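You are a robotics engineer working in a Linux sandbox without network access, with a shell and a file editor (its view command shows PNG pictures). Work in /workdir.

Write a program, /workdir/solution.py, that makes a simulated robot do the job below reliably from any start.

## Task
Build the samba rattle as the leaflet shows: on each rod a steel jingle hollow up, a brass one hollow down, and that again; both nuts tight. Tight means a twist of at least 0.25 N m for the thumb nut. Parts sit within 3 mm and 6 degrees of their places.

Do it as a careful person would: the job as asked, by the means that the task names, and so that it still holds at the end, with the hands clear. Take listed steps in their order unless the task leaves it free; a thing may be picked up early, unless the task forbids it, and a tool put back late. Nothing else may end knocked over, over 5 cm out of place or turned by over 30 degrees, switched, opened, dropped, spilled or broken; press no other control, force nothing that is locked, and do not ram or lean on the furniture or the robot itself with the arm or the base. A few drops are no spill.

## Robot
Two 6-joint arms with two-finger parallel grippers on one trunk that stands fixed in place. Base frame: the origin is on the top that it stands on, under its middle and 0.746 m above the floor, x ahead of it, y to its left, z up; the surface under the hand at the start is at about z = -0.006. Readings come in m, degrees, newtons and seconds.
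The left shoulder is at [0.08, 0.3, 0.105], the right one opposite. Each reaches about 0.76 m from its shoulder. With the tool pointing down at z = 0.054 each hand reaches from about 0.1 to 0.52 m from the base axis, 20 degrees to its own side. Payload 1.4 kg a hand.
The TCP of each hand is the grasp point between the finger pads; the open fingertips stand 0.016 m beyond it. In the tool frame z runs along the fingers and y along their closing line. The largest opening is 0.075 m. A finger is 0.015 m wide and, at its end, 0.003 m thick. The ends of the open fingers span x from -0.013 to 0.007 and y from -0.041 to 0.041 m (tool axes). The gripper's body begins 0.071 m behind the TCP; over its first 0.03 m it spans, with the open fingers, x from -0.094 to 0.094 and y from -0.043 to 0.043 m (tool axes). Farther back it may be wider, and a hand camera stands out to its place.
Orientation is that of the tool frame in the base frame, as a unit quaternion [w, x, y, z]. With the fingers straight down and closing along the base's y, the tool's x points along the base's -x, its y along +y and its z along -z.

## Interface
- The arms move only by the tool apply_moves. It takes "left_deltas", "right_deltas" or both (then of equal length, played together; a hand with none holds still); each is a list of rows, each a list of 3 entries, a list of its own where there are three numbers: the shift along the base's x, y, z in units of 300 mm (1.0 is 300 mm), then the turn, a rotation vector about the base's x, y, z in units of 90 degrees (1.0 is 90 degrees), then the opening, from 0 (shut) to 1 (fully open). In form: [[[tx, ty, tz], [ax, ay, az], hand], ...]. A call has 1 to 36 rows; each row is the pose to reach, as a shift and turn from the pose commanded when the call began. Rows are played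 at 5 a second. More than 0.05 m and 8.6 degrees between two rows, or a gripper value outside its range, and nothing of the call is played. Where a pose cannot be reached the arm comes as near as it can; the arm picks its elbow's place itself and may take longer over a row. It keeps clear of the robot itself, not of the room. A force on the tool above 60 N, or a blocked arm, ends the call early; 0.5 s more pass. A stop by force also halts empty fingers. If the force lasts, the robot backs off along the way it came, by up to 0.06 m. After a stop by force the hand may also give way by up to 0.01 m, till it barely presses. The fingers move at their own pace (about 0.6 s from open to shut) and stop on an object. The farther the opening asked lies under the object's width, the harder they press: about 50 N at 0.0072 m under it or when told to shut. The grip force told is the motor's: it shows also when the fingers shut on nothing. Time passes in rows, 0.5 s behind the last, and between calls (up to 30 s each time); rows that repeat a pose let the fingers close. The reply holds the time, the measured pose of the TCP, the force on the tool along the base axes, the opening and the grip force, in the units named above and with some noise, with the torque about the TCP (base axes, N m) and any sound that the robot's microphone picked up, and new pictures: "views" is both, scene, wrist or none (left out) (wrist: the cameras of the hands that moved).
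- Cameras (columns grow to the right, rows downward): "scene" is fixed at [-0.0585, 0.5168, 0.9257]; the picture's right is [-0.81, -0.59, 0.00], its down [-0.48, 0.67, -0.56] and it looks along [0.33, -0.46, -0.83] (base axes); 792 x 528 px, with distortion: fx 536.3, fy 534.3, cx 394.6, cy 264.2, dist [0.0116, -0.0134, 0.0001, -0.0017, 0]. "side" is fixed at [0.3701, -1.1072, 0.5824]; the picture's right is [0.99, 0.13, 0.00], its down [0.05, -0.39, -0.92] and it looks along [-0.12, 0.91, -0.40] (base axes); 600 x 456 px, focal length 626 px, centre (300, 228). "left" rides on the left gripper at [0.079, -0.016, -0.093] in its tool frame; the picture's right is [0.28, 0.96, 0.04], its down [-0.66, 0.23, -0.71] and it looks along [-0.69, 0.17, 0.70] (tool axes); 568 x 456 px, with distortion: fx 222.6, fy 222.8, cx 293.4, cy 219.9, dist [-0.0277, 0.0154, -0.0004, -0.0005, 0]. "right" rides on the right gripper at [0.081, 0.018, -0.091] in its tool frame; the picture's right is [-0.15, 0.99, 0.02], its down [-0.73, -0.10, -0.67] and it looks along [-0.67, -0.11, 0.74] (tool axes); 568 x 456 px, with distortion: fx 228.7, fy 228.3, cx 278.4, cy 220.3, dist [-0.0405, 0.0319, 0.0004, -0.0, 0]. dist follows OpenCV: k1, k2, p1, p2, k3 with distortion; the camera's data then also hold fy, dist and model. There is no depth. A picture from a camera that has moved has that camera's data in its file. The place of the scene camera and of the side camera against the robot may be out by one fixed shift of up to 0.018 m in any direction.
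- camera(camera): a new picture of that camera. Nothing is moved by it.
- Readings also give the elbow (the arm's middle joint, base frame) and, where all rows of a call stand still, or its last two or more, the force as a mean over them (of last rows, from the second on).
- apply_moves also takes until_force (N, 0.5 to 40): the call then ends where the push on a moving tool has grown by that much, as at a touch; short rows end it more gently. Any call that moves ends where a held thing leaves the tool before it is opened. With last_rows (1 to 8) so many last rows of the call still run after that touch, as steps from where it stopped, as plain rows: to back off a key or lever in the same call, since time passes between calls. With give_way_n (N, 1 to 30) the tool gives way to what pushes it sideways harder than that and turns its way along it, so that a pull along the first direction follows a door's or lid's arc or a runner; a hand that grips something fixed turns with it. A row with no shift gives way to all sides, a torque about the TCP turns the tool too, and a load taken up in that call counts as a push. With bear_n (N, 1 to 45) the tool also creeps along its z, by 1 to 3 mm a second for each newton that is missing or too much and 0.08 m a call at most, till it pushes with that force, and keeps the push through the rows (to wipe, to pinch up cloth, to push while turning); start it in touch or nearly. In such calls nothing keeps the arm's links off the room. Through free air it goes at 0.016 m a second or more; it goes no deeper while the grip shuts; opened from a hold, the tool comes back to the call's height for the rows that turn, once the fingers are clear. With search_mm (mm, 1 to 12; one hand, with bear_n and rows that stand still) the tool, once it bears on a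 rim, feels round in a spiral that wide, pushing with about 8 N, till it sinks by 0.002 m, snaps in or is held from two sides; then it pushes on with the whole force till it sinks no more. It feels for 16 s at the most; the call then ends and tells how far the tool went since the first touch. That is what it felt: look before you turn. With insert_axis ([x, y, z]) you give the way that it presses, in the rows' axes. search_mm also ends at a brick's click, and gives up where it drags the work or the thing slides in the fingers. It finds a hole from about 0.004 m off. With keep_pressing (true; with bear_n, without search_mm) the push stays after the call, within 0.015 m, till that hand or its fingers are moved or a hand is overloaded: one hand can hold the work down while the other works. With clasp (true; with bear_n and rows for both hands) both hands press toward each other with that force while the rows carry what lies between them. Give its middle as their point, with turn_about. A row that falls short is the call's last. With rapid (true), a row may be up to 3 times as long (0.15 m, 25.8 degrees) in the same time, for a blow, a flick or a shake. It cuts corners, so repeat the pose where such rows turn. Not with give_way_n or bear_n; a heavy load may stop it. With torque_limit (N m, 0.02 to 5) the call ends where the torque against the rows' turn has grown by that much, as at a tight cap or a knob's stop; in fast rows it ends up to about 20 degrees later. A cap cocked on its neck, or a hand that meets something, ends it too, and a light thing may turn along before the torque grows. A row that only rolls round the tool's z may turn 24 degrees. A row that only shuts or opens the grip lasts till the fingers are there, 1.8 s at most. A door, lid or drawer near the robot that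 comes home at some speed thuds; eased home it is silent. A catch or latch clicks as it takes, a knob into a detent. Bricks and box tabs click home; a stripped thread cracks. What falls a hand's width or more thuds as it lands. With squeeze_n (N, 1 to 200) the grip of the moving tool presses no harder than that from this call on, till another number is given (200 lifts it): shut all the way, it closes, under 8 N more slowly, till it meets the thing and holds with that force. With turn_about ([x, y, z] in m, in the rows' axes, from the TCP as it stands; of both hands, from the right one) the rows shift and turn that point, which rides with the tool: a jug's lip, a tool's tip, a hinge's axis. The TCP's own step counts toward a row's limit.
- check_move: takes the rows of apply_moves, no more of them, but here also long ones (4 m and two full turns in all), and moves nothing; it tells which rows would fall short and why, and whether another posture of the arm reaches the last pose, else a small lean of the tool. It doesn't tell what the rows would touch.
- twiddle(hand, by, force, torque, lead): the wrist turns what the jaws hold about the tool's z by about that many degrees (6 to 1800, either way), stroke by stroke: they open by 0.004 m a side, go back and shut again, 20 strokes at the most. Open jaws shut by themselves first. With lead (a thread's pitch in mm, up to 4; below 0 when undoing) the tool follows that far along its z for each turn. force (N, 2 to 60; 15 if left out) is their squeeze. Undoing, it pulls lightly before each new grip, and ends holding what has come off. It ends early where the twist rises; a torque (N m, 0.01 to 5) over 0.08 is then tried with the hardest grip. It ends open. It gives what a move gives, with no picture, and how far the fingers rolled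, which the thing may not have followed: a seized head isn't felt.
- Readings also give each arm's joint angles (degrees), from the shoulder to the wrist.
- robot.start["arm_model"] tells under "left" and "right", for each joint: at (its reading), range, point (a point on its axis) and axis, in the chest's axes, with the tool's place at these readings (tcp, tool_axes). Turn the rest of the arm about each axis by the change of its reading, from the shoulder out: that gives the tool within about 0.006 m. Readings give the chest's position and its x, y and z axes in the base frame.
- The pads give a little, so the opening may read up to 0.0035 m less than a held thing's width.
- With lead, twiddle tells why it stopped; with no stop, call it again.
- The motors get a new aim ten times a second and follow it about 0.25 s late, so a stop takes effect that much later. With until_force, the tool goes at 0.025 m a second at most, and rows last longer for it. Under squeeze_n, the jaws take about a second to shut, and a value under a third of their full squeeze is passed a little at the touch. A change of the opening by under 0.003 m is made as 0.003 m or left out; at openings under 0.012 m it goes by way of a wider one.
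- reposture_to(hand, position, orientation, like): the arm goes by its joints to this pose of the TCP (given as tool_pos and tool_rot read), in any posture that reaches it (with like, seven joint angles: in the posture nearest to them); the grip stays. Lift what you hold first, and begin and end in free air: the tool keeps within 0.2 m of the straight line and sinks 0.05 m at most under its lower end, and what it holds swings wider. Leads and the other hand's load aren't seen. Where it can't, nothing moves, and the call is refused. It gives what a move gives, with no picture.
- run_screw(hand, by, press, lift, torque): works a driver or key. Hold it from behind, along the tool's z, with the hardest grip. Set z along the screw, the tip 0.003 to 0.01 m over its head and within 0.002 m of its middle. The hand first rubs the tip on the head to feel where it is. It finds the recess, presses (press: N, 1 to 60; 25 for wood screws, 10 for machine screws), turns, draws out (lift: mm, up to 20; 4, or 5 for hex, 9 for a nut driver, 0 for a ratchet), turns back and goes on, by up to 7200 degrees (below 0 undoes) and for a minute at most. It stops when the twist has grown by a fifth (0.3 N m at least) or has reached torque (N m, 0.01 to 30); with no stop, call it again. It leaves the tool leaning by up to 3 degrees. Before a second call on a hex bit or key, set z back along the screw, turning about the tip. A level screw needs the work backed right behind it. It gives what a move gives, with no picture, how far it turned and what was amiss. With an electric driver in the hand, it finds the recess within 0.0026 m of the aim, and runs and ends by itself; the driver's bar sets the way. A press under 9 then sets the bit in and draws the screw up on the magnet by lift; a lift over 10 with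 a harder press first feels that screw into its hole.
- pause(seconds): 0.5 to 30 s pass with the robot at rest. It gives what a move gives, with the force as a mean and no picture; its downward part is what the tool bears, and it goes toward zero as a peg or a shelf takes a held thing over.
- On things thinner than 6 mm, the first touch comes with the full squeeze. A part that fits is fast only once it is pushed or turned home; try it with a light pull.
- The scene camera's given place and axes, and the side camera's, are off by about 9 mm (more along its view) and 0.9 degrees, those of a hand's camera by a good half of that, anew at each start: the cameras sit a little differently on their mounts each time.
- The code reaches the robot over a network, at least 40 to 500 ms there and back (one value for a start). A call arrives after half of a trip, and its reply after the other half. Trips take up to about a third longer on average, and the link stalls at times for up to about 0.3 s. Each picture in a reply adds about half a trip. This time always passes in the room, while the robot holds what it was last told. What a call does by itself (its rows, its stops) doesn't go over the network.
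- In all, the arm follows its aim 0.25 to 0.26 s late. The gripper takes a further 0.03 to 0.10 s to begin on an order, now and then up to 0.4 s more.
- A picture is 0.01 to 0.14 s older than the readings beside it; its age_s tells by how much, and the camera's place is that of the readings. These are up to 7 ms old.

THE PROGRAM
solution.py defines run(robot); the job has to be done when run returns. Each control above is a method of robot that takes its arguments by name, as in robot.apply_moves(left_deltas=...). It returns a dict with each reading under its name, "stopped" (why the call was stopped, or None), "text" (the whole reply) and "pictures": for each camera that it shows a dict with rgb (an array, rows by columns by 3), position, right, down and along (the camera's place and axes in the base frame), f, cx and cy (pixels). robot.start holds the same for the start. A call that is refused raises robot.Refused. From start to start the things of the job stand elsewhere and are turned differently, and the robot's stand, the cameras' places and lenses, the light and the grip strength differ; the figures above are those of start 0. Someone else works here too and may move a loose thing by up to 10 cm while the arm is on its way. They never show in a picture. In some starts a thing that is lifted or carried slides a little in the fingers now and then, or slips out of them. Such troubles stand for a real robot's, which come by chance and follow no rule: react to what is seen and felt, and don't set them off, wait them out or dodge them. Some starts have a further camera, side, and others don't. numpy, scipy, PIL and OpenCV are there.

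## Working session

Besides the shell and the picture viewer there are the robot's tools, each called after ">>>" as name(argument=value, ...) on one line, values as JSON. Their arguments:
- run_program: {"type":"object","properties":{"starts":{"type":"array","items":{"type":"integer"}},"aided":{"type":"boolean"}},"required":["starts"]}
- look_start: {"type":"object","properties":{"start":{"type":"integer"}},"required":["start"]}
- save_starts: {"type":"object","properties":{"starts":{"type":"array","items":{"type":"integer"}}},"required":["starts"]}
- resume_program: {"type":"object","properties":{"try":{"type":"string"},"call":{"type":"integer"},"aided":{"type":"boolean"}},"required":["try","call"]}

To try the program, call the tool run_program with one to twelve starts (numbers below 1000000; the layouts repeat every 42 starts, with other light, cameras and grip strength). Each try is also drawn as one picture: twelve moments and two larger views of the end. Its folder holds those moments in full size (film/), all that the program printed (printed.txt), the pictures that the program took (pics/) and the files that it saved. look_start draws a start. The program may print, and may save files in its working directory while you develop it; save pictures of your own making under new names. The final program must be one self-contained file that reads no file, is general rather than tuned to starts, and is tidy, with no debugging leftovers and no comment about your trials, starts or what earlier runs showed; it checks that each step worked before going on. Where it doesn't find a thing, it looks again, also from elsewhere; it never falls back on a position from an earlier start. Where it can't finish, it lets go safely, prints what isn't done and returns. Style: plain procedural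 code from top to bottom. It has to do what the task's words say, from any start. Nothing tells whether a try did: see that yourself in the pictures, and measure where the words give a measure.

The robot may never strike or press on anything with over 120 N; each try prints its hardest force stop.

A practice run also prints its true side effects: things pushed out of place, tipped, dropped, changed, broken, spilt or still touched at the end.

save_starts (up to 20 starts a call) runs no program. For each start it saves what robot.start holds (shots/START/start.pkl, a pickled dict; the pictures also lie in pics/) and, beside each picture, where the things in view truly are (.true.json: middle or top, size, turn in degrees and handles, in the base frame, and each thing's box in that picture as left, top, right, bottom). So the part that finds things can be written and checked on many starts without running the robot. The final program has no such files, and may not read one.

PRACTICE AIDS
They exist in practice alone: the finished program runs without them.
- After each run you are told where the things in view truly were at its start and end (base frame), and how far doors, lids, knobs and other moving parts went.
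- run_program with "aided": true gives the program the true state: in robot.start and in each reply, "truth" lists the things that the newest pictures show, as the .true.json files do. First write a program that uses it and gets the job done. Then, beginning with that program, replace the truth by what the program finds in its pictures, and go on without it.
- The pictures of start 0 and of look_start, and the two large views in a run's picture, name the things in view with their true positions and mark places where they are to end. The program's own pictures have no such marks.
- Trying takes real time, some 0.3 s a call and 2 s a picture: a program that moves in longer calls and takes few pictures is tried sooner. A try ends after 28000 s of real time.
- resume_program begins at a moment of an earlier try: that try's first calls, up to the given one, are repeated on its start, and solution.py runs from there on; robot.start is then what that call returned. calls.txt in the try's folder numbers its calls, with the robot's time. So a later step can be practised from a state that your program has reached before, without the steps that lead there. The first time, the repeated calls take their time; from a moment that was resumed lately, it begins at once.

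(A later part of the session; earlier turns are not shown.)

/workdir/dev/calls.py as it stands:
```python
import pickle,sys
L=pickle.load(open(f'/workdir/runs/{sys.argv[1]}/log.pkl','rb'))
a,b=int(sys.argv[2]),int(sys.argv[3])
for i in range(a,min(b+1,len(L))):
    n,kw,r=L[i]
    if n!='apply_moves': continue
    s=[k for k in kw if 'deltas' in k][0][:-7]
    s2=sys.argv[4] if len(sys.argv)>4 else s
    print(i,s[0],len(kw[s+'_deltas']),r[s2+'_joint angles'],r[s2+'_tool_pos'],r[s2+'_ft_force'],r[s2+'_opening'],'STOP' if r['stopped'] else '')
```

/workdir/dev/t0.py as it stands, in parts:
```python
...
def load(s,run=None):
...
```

```bash
cd /workdir; ls; ls runs | tail -12; cat build.sh; wc -l src/*.py; cat dev/n.sh
```

```text
build.sh
dev
pics
runs
shots
solution.py
src
start0
030_start198
030_start209
031_start170
031_start177
031_start181
031_start188
031_start192
031_start195
031_start199
031_start200
031_start201
031_start205
#!/bin/bash
# ./build.sh final | ./build.sh [dev main files]
cd /workdir
if [ "$1" = final ]; then cat src/*.py | grep -v '# dev$' > solution.py; else cat src/*.py "$@" dev/harness.py > solution.py; fi
python3 -c "import ast;ast.parse(open('/workdir/solution.py').read())"
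  102 src/10_base.py
  103 src/20_arm.py
  130 src/30_move.py
  144 src/40_camera.py
  164 src/42_parts.py
   54 src/45_rough.py
   73 src/47_fine.py
   38 src/48_table.py
  187 src/50_find.py
  308 src/60_plan.py
  396 src/70_work.py
  127 src/80_nuts.py
   48 src/90_run.py
 1874 total
#!/bin/bash
# n.sh run from to [pattern]
awk -v a=$2 -v b=$3 '$1>=a && $1<=b' /workdir/runs/$1/notes.txt | grep -E "${4:-.}" | grep -v nudge | cut -c1-${5:-130}
```

```bash
cd /workdir; ls runs/031_start181; cat dev/harness.py | head -80; cat dev/m_check.py
```

```text
calls.txt
film
film.png
log.pkl
notes.txt
pics
printed.txt
shop1416.pkl
shop1462.pkl
shop1542.pkl
shop1673.pkl
shop1799.pkl
shop1865.pkl
shop2048.pkl
shop2202.pkl
shop2534.pkl
shop459.pkl
shop65.pkl
shop911.pkl
solution.py


# ---- dev harness
import pickle as _pk, time as _tm
_LOG=[]
class _Rec:
    def __init__(s,r):
        s._r=r;s.start=r.start;s.Refused=r.Refused;s.n=0;s._note('start',{},r.start)
    def _note(s,name,kw,r):
        _LOG.append((name,kw,{k:(v if k!='pictures' else {c:{a:b for a,b in p.items() if a!='rgb'} for c,p in v.items()}) for k,v in r.items()}))
    def __getattr__(s,name):
        if name.startswith('__'): raise AttributeError(name)
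        def f(**kw):
            s.n+=1
            try: r=getattr(s._r,name)(**kw)
            except s.Refused as e:
                _LOG.append((name,kw,{'refused':str(e),'pictures':{}}));raise
            s._note(name,kw,r)
            if r.get('stopped') or 'out of reach' in r['text']: note('!!',name,r.get('stopped'),[v for k,v in r.items() if 'out of reach' in k])
            for k,v in r.items():
                if 'sound' in k or 'heard' in k: note('!! sound',v)
            return r
        return f
_run=run
def run(robot):
    global _R
    _R=_Rec(robot)
    try: _run(_R)
    finally:
        if type(robot).__name__!='Replay': _pk.dump(_LOG,open('log.pkl','wb'))
        print('cpu',round(_tm.process_time()))
SHOW=np.repeat([1e3,1/DEG],3)
np.set_printoptions(precision=2,suppress=True,linewidth=200)
def note(*a): print(_R.n,*a,file=open('notes.txt','a'))
def sketch(view,*things):
    _LOG[-1][2]['sketch']=(view.arm.side,view.camera,view.tool,view.opening,view.joints,_LOG[-1][2].get('sketch',[()])[-1]+things)
def checkpoint(shop):
    for a in shop.arms: a.robot=None
    shop.robot=None;rep=[a.reply for a in shop.arms]
    for a in shop.arms: a.reply={k:v for k,v in a.reply.items() if k!='pictures'}
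    _pk.dump(shop,open(f'shop{_R.n}.pkl','wb'));note('checkpoint')
    for a in shop.arms: a.robot=_R
    shop.robot=_R
def restore(robot):
    import zlib,base64
    shop=_pk.loads(zlib.decompress(base64.b64decode(_STATE)));shop.robot=robot;shop.table=shop.table.astype(np.float32)*0.004
    for a in shop.arms: a.robot=robot
    return shop


_open,_job=open_shop,run
def open_shop(robot):
    global _SHOP
    _SHOP=_open(robot);return _SHOP
def run(robot):
    _job(robot);note('END')
    robot.camera(camera='scene');look_over(_SHOP)
```

```bash
cd /workdir; cat > dev/tilt.py <<'E'
import pickle,glob,sys
for d in sorted(glob.glob('runs/'+sys.argv[1]+'*')):
    L=pickle.load(open(d+'/log.pkl','rb'))
    n=[int(l.split()[0]) for l in open(d+'/notes.txt') if l.split()[1:2]==['END']][0]
    seen={}
    for e in L[n+1:]:
        for t in e[2].get('truth',[]) or []:
            if isinstance(t,dict):
                seen[(t['name'],tuple(round(x,3) for x in t.get('centre',t.get('top',[0,0,0]))))]=t
    out={}
    for (nm,c),t in seen.items(): out.setdefault(nm,[]).append(t.get('tilt'))
    print(d[5:],{k[:14]:v for k,v in out.items() if any(w in k for w in('jingle','rail','sleeve','nut','frame'))})
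E
python3 dev/tilt.py 031
```

```text
031_start170 {'rattle frame': [0], 'steel jingle': [0, 0, 0, 0, 0, 0], 'brass jingle': [0, 0, 0, 0, 0, 0], 'top rail': [0], 'spacer sleeve': [0, 0]}
031_start177 {'rattle frame': [0], 'steel jingle': [0, 0, 0, 0, 0, 0], 'brass jingle': [0, 0, 0, 0, 0, 0], 'top rail': [0], 'spacer sleeve': [0, 0]}
031_start181 {'rattle frame': [0], 'steel jingle': [0, 0, 0, 0, 0, 0], 'brass jingle': [0, 0, 0, 0, 0, 0], 'top rail': [0], 'spacer sleeve': [0, 0], 'thumb nut': [0]}
031_start188 {'rattle frame': [0], 'steel jingle': [0, 0, 0, 0, 0, 0], 'brass jingle': [0, 0, 0, 0, 0, 0], 'top rail': [0], 'spacer sleeve': [0, 0]}
031_start192 {'rattle frame': [0], 'steel jingle': [0, 0, 0, 0, 0, 0], 'brass jingle': [0, 0, 0, 0, 0, 0], 'top rail': [0], 'spacer sleeve': [0, 0], 'thumb nut': [0]}
031_start195 {'rattle frame': [0], 'steel jingle': [0, 0, 0, 0, 0, 0], 'brass jingle': [0, 0, 0, 0, 0, 0], 'top rail': [0], 'spacer sleeve': [0, 0]}
031_start199 {'rattle frame': [0], 'steel jingle': [0, 0, 0, 0, 0, 0], 'brass jingle': [0, 0, 0, 0, 0, 0], 'top rail': [0], 'spacer sleeve': [0, 0]}
031_start200 {'rattle frame': [0], 'steel jingle': [0, 0, 0, 0, 0, 0], 'brass jingle': [0, 0, 0, 0, 0, 0], 'top rail': [0], 'spacer sleeve': [0, 0]}
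031_start201 {'rattle frame': [0], 'steel jingle': [0, 0, 0, 0, 0, 0], 'brass jingle': [0, 0, 0, 0, 0, 0], 'top rail': [0], 'spacer sleeve': [0, 0]}
031_start205 {'rattle frame': [0], 'steel jingle': [0, 0, 0, 0, 0, 0], 'brass jingle': [0, 0, 0, 0, 0, 0], 'top rail': [0], 'spacer sleeve': [0, 0]}
```

```bash
cd /workdir; python3 - <<'E'
import pickle,glob,collections
c=collections.Counter()
for d in sorted(glob.glob('runs/031*'))[:4]:
    L=pickle.load(open(d+'/log.pkl','rb'))
    for e in L:
        for t in e[2].get('truth',[]) or []:
            if isinstance(t,dict) and 'jingle' in t['name']: c[t.get('tilt')]+=1
print(sorted(c.items())[:20])
E
dev/n.sh 031_start181 0 3000 'Trouble|trouble|!!|checkpoint|put back|does not|catches' 150 | head -60; cat runs/031_start181/printed.txt
```

```text
[(0, 79326), (1, 12654), (2, 314), (3, 217), (4, 82), (5, 119), (6, 34), (7, 56), (8, 53), (9, 36), (10, 56), (11, 4), (12, 45), (13, 39), (14, 7), (15, 9), (18, 33)]
58 !! apply_moves stopped in row 8 (left hand): the arm was blocked (forearm on something outside); the commanded pose is now the measured one []
65 checkpoint
260 TROUBLE the hand does not get over the pin
392 TROUBLE it was put back
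425 !! apply_moves stopped in row 10 (left hand): the arm was blocked (forearm on something outside); the commanded pose is now the measured one []
459 checkpoint
610 TROUBLE the hand does not get over the pin
696 TROUBLE the hand does not get over the pin
782 TROUBLE the hand does not get over the pin
844 TROUBLE it was put back
875 !! apply_moves stopped in row 6 (left hand): the arm was blocked (forearm on something outside); the commanded pose is now the measured one []
877 !! apply_moves stopped in row 11 (left hand): the arm was blocked (forearm on something outside); the commanded pose is now the measured one []
911 checkpoint
1125 TROUBLE the hand does not get over the pin
1213 TROUBLE the hand does not get over the pin
1299 TROUBLE the hand does not get over the pin
1349 TROUBLE it was put back
1382 !! apply_moves stopped in row 8 (left hand): the arm was blocked (forearm on something outside); the commanded pose is now the measured one []
1416 checkpoint
1462 checkpoint
1542 checkpoint
1673 checkpoint
1799 checkpoint
1865 checkpoint
1912 TROUBLE it catches on the posts
1984 TROUBLE it catches on the posts
2048 checkpoint
2202 checkpoint
2220 !! apply_moves stopped in row 5 (left hand): the torque grew by the amount asked; the commanded pose is now the measured one []
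2235 !! apply_moves stopped in row 7 (left hand): the torque grew by the amount asked; the commanded pose is now the measured one []
2260 !! apply_moves stopped in row 4 (left hand): the torque grew by the amount asked; the commanded pose is now the measured one []
2285 !! apply_moves stopped in row 4 (left hand): the torque grew by the amount asked; the commanded pose is now the measured one []
2309 !! apply_moves stopped in row 5 (left hand): the torque grew by the amount asked; the commanded pose is now the measured one []
2348 !! apply_moves stopped in row 4 (left hand): the torque grew by the amount asked; the commanded pose is now the measured one []
2363 !! apply_moves stopped in row 6 (left hand): the torque grew by the amount asked; the commanded pose is now the measured one []
2398 !! apply_moves stopped in row 4 (left hand): the torque grew by the amount asked; the commanded pose is now the measured one []
2424 !! apply_moves stopped in row 5 (left hand): the torque grew by the amount asked; the commanded pose is now the measured one []
2450 !! apply_moves stopped in row 4 (left hand): the torque grew by the amount asked; the commanded pose is now the measured one []
2465 !! apply_moves stopped in row 6 (left hand): the torque grew by the amount asked; the commanded pose is now the measured one []
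2534 checkpoint
2549 !! apply_moves stopped in row 4 (right hand): the torque grew by the amount asked; the commanded pose is now the measured one []
2609 !! apply_moves stopped in row 4 (right hand): the torque grew by the amount asked; the commanded pose is now the measured one []
2656 !! apply_moves stopped in row 3 (right hand): the torque grew by the amount asked; the commanded pose is now the measured one []
2686 !! apply_moves stopped in row 8 (right hand): the torque grew by the amount asked; the commanded pose is now the measured one []
2701 !! apply_moves stopped in row 3 (right hand): the torque grew by the amount asked; the commanded pose is now the measured one []
2726 !! apply_moves stopped in row 3 (right hand): the torque grew by the amount asked; the commanded pose is now the measured one []
2753 !! apply_moves stopped in row 8 (right hand): the torque grew by the amount asked; the commanded pose is now the measured one []
2839 !! apply_moves stopped in row 10 (left hand): the arm was blocked (forearm on something outside); the commanded pose is now the measured one []
steel: the hand does not get over the pin
steel: the frame is not where it was
steel: it was put back
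steel: it is not on the frame
steel: the hand does not get over the pin
steel: the hand does not get over the pin
steel: the hand does not get over the pin
steel: it was put back
steel: it is not on the frame
steel: the hand does not get over the pin
steel: the hand does not get over the pin
steel: the hand does not get over the pin
steel: it was put back
steel: it is not on the frame
rail: it catches on the posts
rail: it catches on the posts
The rattle is built and both nuts are tight.
cpu 265
```

```bash
cd /workdir; cat src/70_work.py
```

```text
# ---------------------------------------------------------------- close looks

SLIDES = np.arange(-10, 10.1, 0.5) * MM    # how far a part may have slid in the fingers


def see_part(arm, part, most, lengthwise=0):
    """Look at a loose part again and correct its place by up to so many mm. Gives how well it was seen."""
    view = look(arm)
    guesses = [part.place @ pose([x * MM, 0, 0]) for x in range(-lengthwise, lengthwise + 1, 2 * most)]
    place, support = max((fitted_near([view], part.kind, [guess], most, 1) for guess in guesses), key=lambda fit: fit[1])
    note("part", step_between(part.place, place) * SHOW, round(support, 2))  # dev
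    sketch(view, (part.kind, place))  # dev
    if support > 0.25:
        part.place = place
    return support


def see_held(job, view):
    """Find how the part sits in the fingers, and blank it out of the view."""
    inner = SimpleNamespace(**{**vars(view), "mask": hand_mask(view, holding=True)})
    shape, gripped = SHAPES[job.kind], view.tool @ job.first_grasp
    across = unit(np.cross(gripped[:3, 3] - view.camera[:3, 3], view.tool[:3, 1]))
    guesses = [(0, gripped)]
    for tilt in (0, -8, 8, -16, 16):
        tipped = gripped @ pose(axes=rot([0, tilt * DEG, 0]))
        guesses.append((0.13 if tilt else 0.03, searched([inner], shape, [tipped], SLIDES[:, None] * across)))
    unmoved = on_edges(inner, shape, view.tool @ job.grasp)    # a clearer look before counts as long as it still fits
    best = max(0.15, unmoved + np.clip((job.clearness - unmoved) / 2, 0, 0.15))
    for doubt, guess in guesses:
        slide = 1 * MM + 0.4 * norm(guess[:3, 3] - gripped[:3, 3])
        spread = np.array([slide, 0.25 * MM, slide, 0.5 * DEG, 2 * DEG, (15 if job.kind == "nut" else 0.5) * DEG])
        place, support = fitted([inner], shape, guess, spread)
        worth = on_edges(inner, shape, place) - doubt
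        if support > 0.2 and worth > best:
            best, job.clearness, job.grasp = worth, worth, inverse(view.tool) @ place
    note("held", step_between(job.first_grasp, job.grasp) * SHOW, round(lean(view.tool @ job.grasp) / DEG, 1), round(best, 2))  # dev
    sketch(view, (job.kind, view.tool @ job.grasp))  # dev
    outline = pixels(view, carry(view.tool @ job.grasp, np.clip(BODIES[job.kind], -0.08, 0.13)))
    cv2.fillConvexPoly(view.mask, cv2.convexHull(outline.round().astype(np.int32)), 0)


def see_on_pin(views, frame, kind, x, seat):
    """The pose of a part that should be on the pin at x, at its seat or higher up, or None."""
    guess = frame @ pose([x * MM, 0, seat])
    near, heights = best_views(views, guess) or views, np.arange(-1, (PIN_TOP[kind] - MOUTH[kind] - seat) / MM)
    guess = searched(near, SHAPES[kind], [raised(guess, up * MM) for up in heights[1::3]], corners(*[(-1, 0, 1)] * 3))
    place, support = fitted(near, SHAPES[kind], guess, leeway(0.3, 1.5, 2, 15 if kind == "nut" else 0.5))
    note("on pin", step_between(frame @ pose([x * MM, 0, seat]), place) * SHOW, round(support, 2))  # dev
    sketch(views[-1], (kind, place))  # dev
    return place if support > 0.25 else None


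def check_seat(shop, views):
    """Make sure that the newest part is down on its pin."""
    part, frame = shop.built[-1], seek_frame(shop, views)
    place = see_on_pin(views, frame, part.kind, part.place[0, 3] / MM, part.place[2, 3])
    require(place is not None, "it is not on the frame")
    require((inverse(frame @ part.place) @ place)[2, 3] < (8 if part.kind == "sleeve" else 4) * MM, "it is not down")


def look_over(shop, postures=SURVEY):
    """Pictures of the whole table. A hand that holds something only looks from where it is."""
    views = [look(arm) for arm in shop.arms if holding(arm)]
    for arm in shop.arms:
        if not holding(arm):
            rise(arm)
            park(shop, arm.other)
            arm.grip, arm.load = FULL_OPENING, np.zeros((0, 4))
            travel(shop, arm, SURVEY[0])
            views += sweep(arm, [*postures, *side_looks(shop, arm)])
    return views


# ---------------------------------------------------------------- taking and fitting parts

# Where a part is tried on its pin: in mm along the camera's view, and across it at the rail's far end.
PECKS = MM * np.array([[0, 0], [0, 1.5], [-1.2, 0], [0, -1.5], [1.2, 0], [0, 0], [-1.2, 1.5], [1.2, -1.5], [-2.4, 0],
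                       [2.4, 0], [0, 2.8], [-1.2, -1.5], [1.2, 1.5], [0, -2.8], [-3.6, 0], [3.6, 0]])
RAIL_GRIPS = MM * np.array([0, -40, 40, -114, 114])    # clear of the cross bars of its stand
BLUR = 0.6 * MM    # a held part looks this much nearer than it is


def close_on(job, place, press=0):
    """Grip the part that is at this pose, and note its pose in the tool frame."""
    arm = job.arm
    set_grip(arm, WIDTH[job.kind] - 8 * MM, press)
    require(holding(arm), "the fingers closed on nothing")
    require(arm.opening < WIDTH[job.kind] + 4 * MM, "the fingers closed on something wider")
    job.grasp = job.first_grasp = inverse(tool_now(arm)) @ place
    job.grasp[1, 3] = job.clearness = 0
    note("gripped", round(arm.opening / MM, 1), arm.reply[arm.side + "_grip_force"], job.grasp[:3, 3] / MM)  # dev


def approach(shop, job):
    """Bring the open fingers just over the part. If it is seen off its known place, look a second time."""
    arm, part, kind, planned = job.arm, job.part, job.kind, job.part.place
    arm.grip = WIDTH[kind] + 30 * MM
    come_over(shop, arm, job.take, job.take[2, 3] + 50 * MM)
    for _ in range(2):
        if see_part(arm, part, 12, 96 * (kind in BARS)) < 0.33 or apart(part.place, planned) > 22 * MM:
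            shop.empty.append(planned)
            raise RuntimeError("it is not where it was")
        arm.grip = WIDTH[kind] + 13 * MM
        job.take = pose(part.place[:3, 3] - carry(job.take, job.within)) @ job.take
        straight(arm, raised(job.take, clearing(kind)))
        bring(arm, job.within, part.place[:3, 3] + UP * clearing(kind), 2 * MM)
        if apart(part.place, planned) < 4 * MM:
            break
    require(apart(tool_now(arm), job.take) < 4 * MM, "the hand did not get over it")


def take(shop, job):
    """Pick the part up. Beside one that lies flat, the fingertips press lightly on the table."""
    arm, part, kind = job.arm, job.part, job.kind
    pitch = pitch_for(job.take[2])
    flat = norm(grip_point(kind, part.place, pitch) - UP * HELD_AT[kind]) > 0.1 * MM
    approach(shop, job)
    require(descend(arm, raised(job.take, 3 * MM * flat)), "the fingers met something")
    see_part(arm, part, 3)
    bring(arm, job.within, part.place[:3, 3] + UP * 3 * MM * flat, 1 * MM)
    if flat:
        straight(arm, raised(tool_now(arm), -4 * MM), 3 * MM, press=2.5)
    close_on(job, tilted(part.place[:3, 3], bearing_of(tool_now(arm)), job.slant - pitch), 2.5 * flat)
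    shop.loose = [other for other in shop.loose if other is not part]
    if kind in BARS:
        arm.load = columns_of(kind, np.eye(4))[::4]
        arm.load[:, :3] = carry(job.grasp, arm.load[:, :3])
    rise(arm)


def gauge(shop, job, along=4, across=3):
    """Measure the held part and the pin's tip. The rail hides the frame, except in a wide look."""
    require(holding(job.arm), "it slipped out of the fingers")
    view = look(job.arm)
    see_held(job, view)
    blur = BLUR * (job.kind != "rail") * np.clip(1 + job.slant / (45 * DEG), 0, 1)
    job.mouth = carry(job.grasp, [blur, 0, MOUTH[job.kind]])
    if job.kind != "rail" or along > 4:
        job.frame = find_frame(shop, [view], [shop.frame], along, across)
    job.tip = carry(job.frame, [job.x * MM, 0, PIN_TOP[job.kind]])
    return view


def depth_on_pin(job):
    return job.tip[2] - carry(tool_now(job.arm), job.mouth)[2]


def tipping(job):
    """How far the part has turned in the fingers."""
    return lean(inverse(job.first_grasp) @ job.grasp)


def hovering(job, gap):
    """The tool pose that has the held part level, with its hole this far over the pin."""
    bearing = bearing_of(job.leave)
    if job.kind == "rail":
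        bearing += wrapped(2 * (heading(job.frame[:3, 0]) - bearing)) / 2
    upright = (job.grasp if job.kind == "rail" or tipping(job) > 4 * DEG else job.first_grasp)[:3, 2]
    for extra in np.arange(0, 16, 2) * DEG:
        tool = hand_pose(job.tip + UP * gap, job.mouth, bearing, pitch_for(upright) + extra)
        if job.kind == "rail" or joints_for(job.arm, tool) is not None:
            break
    return tool


def line_up(shop, job, aside, turn):
    """Bring the hole close over the pin's tip, or this far aside of where the tip is seen."""
    arm = job.arm
    for gap in (4, 4, 5, 7, 8):    # wider as it goes on, in case the part rests on the tip
        tool = gauge(shop, job).tool
        levers = jacobian(arm, arm.joints, job.mouth)
        target = job.tip + aside + levers[:3, 1] / levers[2, 1] * gap * MM
        miss = target - carry(tool, job.mouth)
        skew = wrapped(2 * (heading(job.frame[:3, 0]) + turn - heading((tool @ job.grasp)[:3, 0]))) / 2
        skew *= job.kind == "rail"
        note("miss", miss / MM, round(skew / DEG, 2))  # dev
        if norm(miss[:2]) < 0.6 * MM and abs(miss[2]) < 2 * MM and abs(skew) < 0.25 * DEG:
            return
        if abs(skew) > 0.15 * DEG:
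            nudge(arm, skew / levers[5, 5] * np.eye(6)[5])
        bring(arm, job.mouth, target, 0.4 * MM)
    require(norm(miss[:2]) < 3 * MM, "the hand does not get over the pin")


def sight_past_rail(shop, job):
    """Hold the rail aside for a look at the frame."""
    aside = rot(UP * bearing_of(job.leave)) @ [-95 * MM, -55 * MM * np.sign(job.arm.mount[1, 3]), 45 * MM]
    straight(job.arm, raised(job.leave, 45 * MM))
    straight(job.arm, pose(aside) @ job.leave)
    gauge(shop, job, 100, 8)
    straight(job.arm, hovering(job, 20 * MM))


def thread_on(shop, job):
    """Get the pin's tip into the held part's hole, by light pecks."""
    arm, planned, error, enough = job.arm, shop.frame, np.zeros(3), 5 * MM
    ahead = rot(UP * bearing_of(job.leave))
    plunge = max(10 * MM, 1.4 * DEG * apart(job.leave, pose(arm.points[0])))    # a long arm is softer
    standing_back = np.clip(job.slant / DEG - 24, 0, 20) * 2.5 * MM    # or a pitched camera looks over the frame
    come_over(shop, arm, pose(-standing_back * ahead[:, 0]) @ job.leave, CARRY_HEIGHT)
    for count, (along, across) in enumerate(PECKS):
        if job.kind == "rail" and count % 5 == 0:
            sight_past_rail(shop, job)
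        elif count == 0:
            gauge(shop, job, 100, 8)
        require(apart(shop.frame, planned) < 14 * MM, "the frame has moved")
        require(tipping(job) < 14 * DEG, "it has tipped in the fingers")
        if depth_on_pin(job) < -12 * MM or lean(tool_now(arm) @ job.grasp) > 6 * DEG:
            straight(arm, hovering(job, 11 * MM))
        line_up(shop, job, error + ahead @ [along, across / 2, 0], across / (212 * MM))
        sink(arm, job.mouth, plunge - error[2] - depth_on_pin(job))
        ray = job.tip - gauge(shop, job).camera[:3, 3]
        note("sunk", (job.tip - carry(tool_now(arm), job.mouth)) @ ahead / MM, arm.reply[arm.side + "_ft_force"])  # dev
        if depth_on_pin(job) > enough:
            return
        enough = np.clip(depth_on_pin(job) + 4.5 * MM, 3 * MM, enough)
        if job.kind != "rail":    # a touch at an unexpected height shows that the distance was misjudged
            error = -0.5 * np.clip(depth_on_pin(job), -2 * MM, 2 * MM) * unit(ray) / min(unit(ray)[2], -0.6)
        sink(arm, job.mouth, -5 * MM)
    raise RuntimeError("it did not go on")


def slide_down(job):
    """Lower the threaded part along its pin, with small hops where it catches."""
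    arm = job.arm
    bottom = raised(tool_now(arm), depth_on_pin(job) - DEPTH[job.kind])
    for hop in range(12):
        aside = pose(rot(UP * 2.4 * hop) @ [0.4 * MM * np.sqrt(hop), 0, 0])
        if hop:
            straight(arm, aside @ at_height(bottom, tool_now(arm)[2, 3] + 3 * MM), press=0)
        straight(arm, aside @ bottom, 6 * MM, press=1)
        note("down", (job.tip - carry(tool_now(arm), job.mouth)) / MM, arm.reply[arm.side + "_ft_force"])  # dev
        if depth_on_pin(job) > DEPTH[job.kind] - 3.5 * MM or not holding(arm):
            return
    require(job.kind != "rail", "it catches on the posts")


def let_go(arm, width=0):
    """Open the fingers and rise. What is still held high up is first lowered until it meets something."""
    if holding(arm) and tool_now(arm)[2, 3] > CARRY_HEIGHT - 15 * MM:
        straight(arm, at_height(tool_now(arm), 25 * MM), until_force=8)
    set_grip(arm, max(width, arm.opening * holding(arm)) + 13 * MM)
    arm.load = np.zeros((0, 4))
    rise(arm, 45 * MM)


def put_down(shop, job, tool, place):
    """Bring the held part down to a place on the table or on a peg, with the tool in the pose for that."""
    arm = job.arm
    come_over(shop, arm, tool, tool[2, 3] + 40 * MM)
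    straight(arm, raised(tool, 20 * MM))
    require(holding(arm), "it slipped out of the fingers")
    centre, spot = job.grasp[:3, 3], place[:3, 3]
    for along in PECKS[:, 0] if on_peg(job.kind, place) else [0]:
        bring(arm, centre, spot + rot(UP * bearing_of(tool)) @ [along, 0, 15 * MM], 0.4 * MM)
        straight(arm, raised(tool_now(arm), -16 * MM), 4 * MM, press=0)
        note("back", (carry(tool_now(arm), centre) - spot) / MM)  # dev
        if carry(tool_now(arm), centre)[2] < spot[2] + 3 * MM:
            return


def succeeds(what, step, *arguments):
    """Do a step, and say what went wrong if it fails."""
    try:
        step(*arguments)
    except RuntimeError as trouble:
        print(f"{what}: {trouble}")
        note("TROUBLE", trouble)  # dev
        return False
    return True


def put_on(shop, job):
    thread_on(shop, job)
    slide_down(job)


def deliver(shop, job):
    """Bring a part down on its pin, from another side if need be, or else back to where it was."""
    take(shop, job)
    for attempt in range(3):
        if succeeds(job.kind, put_on, shop, job):
            return
        require(holding(job.arm), "it has to be found again")
        rise(job.arm, 45 * MM)
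        shop.failed.append((job.arm, job.leave))
        succeeds("frame", seek_frame, shop, look_over(shop))
        job.leave = best_stance(shop, job, on_pin(shop, job.kind, job.x), job.lift, 40, job.within)[1]
        if job.leave is None or tipping(job) > 10 * DEG:
            break
    put_down(shop, job, job.take, job.part.place)
    raise RuntimeError("it was put back")


def receive(job, offered):
    """Close in on a part that the other hand holds out, and grip it."""
    part = SimpleNamespace(kind=job.kind, place=offered)
    for gap, most in (22 * MM, 8), (0, 3):
        require(holding(job.arm.other), "it slipped out of the fingers")
        see_part(job.arm, part, most)
        part.place = pose(np.clip((part.place - offered)[:3, 3], -5 * MM, 5 * MM)) @ offered
        straight(job.arm, part.place @ hand_pose(UP * gap, job.within, 0, 0), 6 * MM)
    close_on(job, part.place)


def hand_over(shop, first, second):
    """Pass a part from hand to hand, so that the second one has it the other way up. Gives the job that holds it."""
    giver, taker = first.arm, second.arm
    offered = tilted([0.27, 0, 0.28], giver.mirror * np.pi / 2, -np.pi / 2)
    tools = (offered @ pose(axes=rot(UP * giver.mirror * np.pi / 2)) @ inverse(first.grasp),
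             offered @ hand_pose(UP * 50 * MM, second.within, 0, 0))
    taker.grip = WIDTH[first.kind] + 25 * MM
    for arm, tool, roll in zip((giver, taker), tools, (90, 0)):
        joints = joints_for(arm, tool, np.array([22, -18, 135, -25, 22, roll]) * DEG)
        require(joints is not None, "the hands cannot meet")
        travel(shop, arm, joints)
        arm.rest = joints
    job = second if succeeds(first.kind, receive, second, offered) else first
    free = job.arm.other
    set_grip(free, WIDTH[job.kind] + 25 * MM)
    straight(free, tool_now(free) @ pose(-UP * 50 * MM))
    free.rest = FOLDED
    park(shop, free)
    job.arm.rest = FOLDED
    return job


def turn_over(shop, part):
    """Lay a part that is upside down on a bare place, the right way up."""
    first = plan_move(shop, part, None, 0, np.pi + PITCHES[:3])
    require(first.arm, "no hand can take it")
    first.leave, first.target = first.take, part.place
    second = SimpleNamespace(arm=first.arm.other, kind=part.kind, part=part, slant=0, within=UP * 10 * MM, leave=None)
    for place in free_places(shop, part):
        if second.leave is None:
            second.target = at_height(place, max(place[2, 3], 6 * MM))
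            second.leave = best_stance(shop, second, second.target, clearing(part.kind), 3, second.within)[1]
    require(second.leave is not None, "there is no place to lay it")
    take(shop, first)
    job = hand_over(shop, first, second)
    put_down(shop, job, job.leave, job.target)


def lay_ready(shop, part, x=None):
    """Lay a part where and how it can be fitted on the pin at x, or the frame where both hands can work on it."""
    if lean(part.place) > 112 * DEG:
        return turn_over(shop, part)
    slants = PITCHES[:3] if part.kind == "frame" else PITCHES
    grips = RAIL_GRIPS if part.kind == "rail" else [0]
    require(any(plan_move(shop, part, None, 0, slants, grip).arm for grip in grips), "no hand can take it")
    for place in free_places(shop, part):
        if x is None or plan_fitting(shop, SimpleNamespace(kind=part.kind, place=place), x).cost < 8:
            job = min((plan_move(shop, part, place, clearing(part.kind), slants, grip) for grip in grips),
                      key=lambda plan: plan.cost)
            if job.arm:
                note("LAY", part.kind, job.arm.side, job.dbg, place[:3, 3] / MM)  # dev
                take(shop, job)
                return put_down(shop, job, job.leave, place)
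    raise RuntimeError("no hand can take it to a better place")


def clear_away(shop):
    """Take both hands off the work, the one that is higher first."""
    for arm in sorted(shop.arms, key=lambda arm: -tool_now(arm)[2, 3]):
        if holding(arm):
            let_go(arm)
        arm.rest = FOLDED
        park(shop, arm)


def add_part(shop, kind, pins, seat):
    """Put a loose part of this kind on one of the pins, and tell on which."""
    for _ in range(8):
        job, parts = next_job(shop, kind, pins), in_turn(shop, kind)
        if job is None:
            if parts:
                succeeds(kind, lay_ready, shop, parts[0], pins[0])
                clear_away(shop)
            views = look_over(shop, SURVEY if parts else CLOSE_SURVEY)
        else:
            note("PLAN", kind, job.x, job.arm.side, job.dbg)  # dev
            delivered = succeeds(kind, deliver, shop, job)
            let_go(job.arm, WIDTH[kind])
            shop.built.append(SimpleNamespace(kind=kind, place=pose([job.x * MM, 0, seat])))
            if delivered and succeeds(kind, check_seat, shop, [look(job.arm)]):
                return job.x
            views = look_over(shop)
            if succeeds(kind, check_seat, shop, views):
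                return job.x
            shop.built.pop()
            shop.failed.append((job.arm, job.take))
        take_stock(shop, views)
        checkpoint(shop)  # dev
    raise RuntimeError(f"a {kind} could not be fitted")
```

```bash
cd /workdir; grep -c 'blocked' runs/02[6-9]_*/notes.txt runs/03*/notes.txt | grep -v ':0'; grep -h 'blocked' runs/02[6-9]_*/notes.txt runs/03*/notes.txt | sed 's/.*blocked//' | sort | uniq -c; python3 dev/calls.py 031_start181 50 66; dev/n.sh 031_start181 0 66
```

```text
runs/031_start181/notes.txt:6
      6  (forearm on something outside); the commanded pose is now the measured one []
51 r 14 [0.2, 5.0, 0.0, 81.5, 85.0, 99.5, 49.6] [0.3516, -0.2935, 0.1979] [1.0, 0.2, 0.3] 0.0751 
53 r 8 [0.0, -24.2, 0.0, 109.3, 85.0, 90.4, 0.6] [0.2086, -0.3008, 0.1824] [1.0, -0.1, 2.3] 0.0751 
55 r 4 [-19.7, -16.3, 0.0, 104.9, 85.2, 90.3, 0.4] [0.2214, -0.3584, 0.1808] [-0.7, 1.0, -3.2] 0.0751 
56 l 4 [-37.6, -15.6, 0.0, 102.6, 87.2, 84.7, -10.8] [0.2007, 0.3991, 0.1889] [15.7, -31.3, -1.8] 0.0744 
58 l 10 [-36.6, -15.7, 0.0, 102.5, 88.3, 87.9, 29.9] [0.215, 0.3804, 0.1909] [1.0, -1.2, 1.1] 0.0751 STOP
60 l 8 [-22.8, -15.4, 0.0, 103.4, 82.8, 90.9, 0.0] [0.232, 0.3754, 0.1838] [0.3, 1.0, 0.6] 0.0751 
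61 r 5 [-50.1, -14.3, 0.0, 101.9, 85.6, 90.6, -9.6] [0.1699, -0.4459, 0.1875] [-0.8, 1.3, -1.8] 0.0751 
63 r 10 [-50.2, -14.0, 0.0, 101.9, 85.0, 89.9, 54.4] [0.2175, -0.4327, 0.1888] [-0.2, 1.2, -0.6] 0.0751 
65 r 12 [-20.3, -15.8, 0.0, 103.4, 84.6, 89.5, 0.6] [0.2287, -0.3605, 0.1853] [1.5, -1.1, 1.2] 0.0751 
66 l 4 [-23.5, -14.9, 0.0, 103.4, 82.2, 91.3, -0.2] [0.2336, 0.3796, 0.1826] [-0.6, -0.2, 0.1] 0.0559 
58 !! apply_moves stopped in row 8 (left hand): the arm was blocked (forearm on something outside); the commanded pose is now the 
65 frame [ 304.77 -127.02    0.05    0.08    0.01   -0.75] 0.79
65 find steel [230.27 108.04  24.5 ] 1 0.81
65 find steel [228.   188.54  24.56] 1 0.8
65 find steel [305.6  191.55  24.75] 0 0.78
65 find steel [151.31 107.43  24.57] 1 0.79
65 find steel [150.39 186.76  24.66] 1 0.84
65 find steel [307.7  111.83  24.77] 1 0.77
65 find brass [ 274.78 -453.25   17.02] 2 0.59
65 find brass [ 233.29 -521.61   17.81] 1 0.59
65 find brass [ 301.58 -560.92   18.15] 0 0.65
65 find brass [ 342.26 -491.75   18.21] 1 0.6
65 find brass [ 205.   -413.07   18.33] 3 0.59
65 find brass [ 165.66 -482.36   18.15] 2 0.6
65 find brass [ 229.66 -250.01   18.51] 1 0.17
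65 find brass [187.44 -40.99  18.66] 2 0.23
65 find brass [200.78 -99.72  16.17] 3 0.14
65 find brass [ 207.64 -144.66   18.43] 1 0.13
65 find brass [ 222.89 -219.21   17.15] 2 0.14
65 find brass [ 211.09 -163.75   17.34] 2 0.16
65 find brass [ 274.76 -453.23   17.2 ] 2 0.59
65 find brass [ 205.   -413.07   18.33] 3 0.59
65 find brass [ 233.3  -521.55   18.05] 1 0.59
65 find brass [ 165.76 -482.4    18.23] 2 0.6
65 find brass [ 229.66 -250.01   18.51] 1 0.17
65 find brass [186.08 -40.63  18.45] 3 0.19
65 find brass [ 201.04 -105.9    15.54] 4 0.12
65 find brass [ 211.41 -162.11   14.62] 1 0.15
65 find brass [ 223.88 -218.     19.17] 1 0.11
65 find sleeve [521.89  47.51  22.6 ] 0 0.82
65 find sleeve [ 405.5  -209.13   29.83] 0 0.7
65 find rail [ 207.85 -145.12   18.57] 0 0.71
65 find nut [ 391.42 -128.59   16.29] 0 0.74
65 find nut [520.72  25.91  21.66] 90 0.37
65 find nut [ 60.67 -87.46   9.76] 0 0.83
65 checkpoint
```

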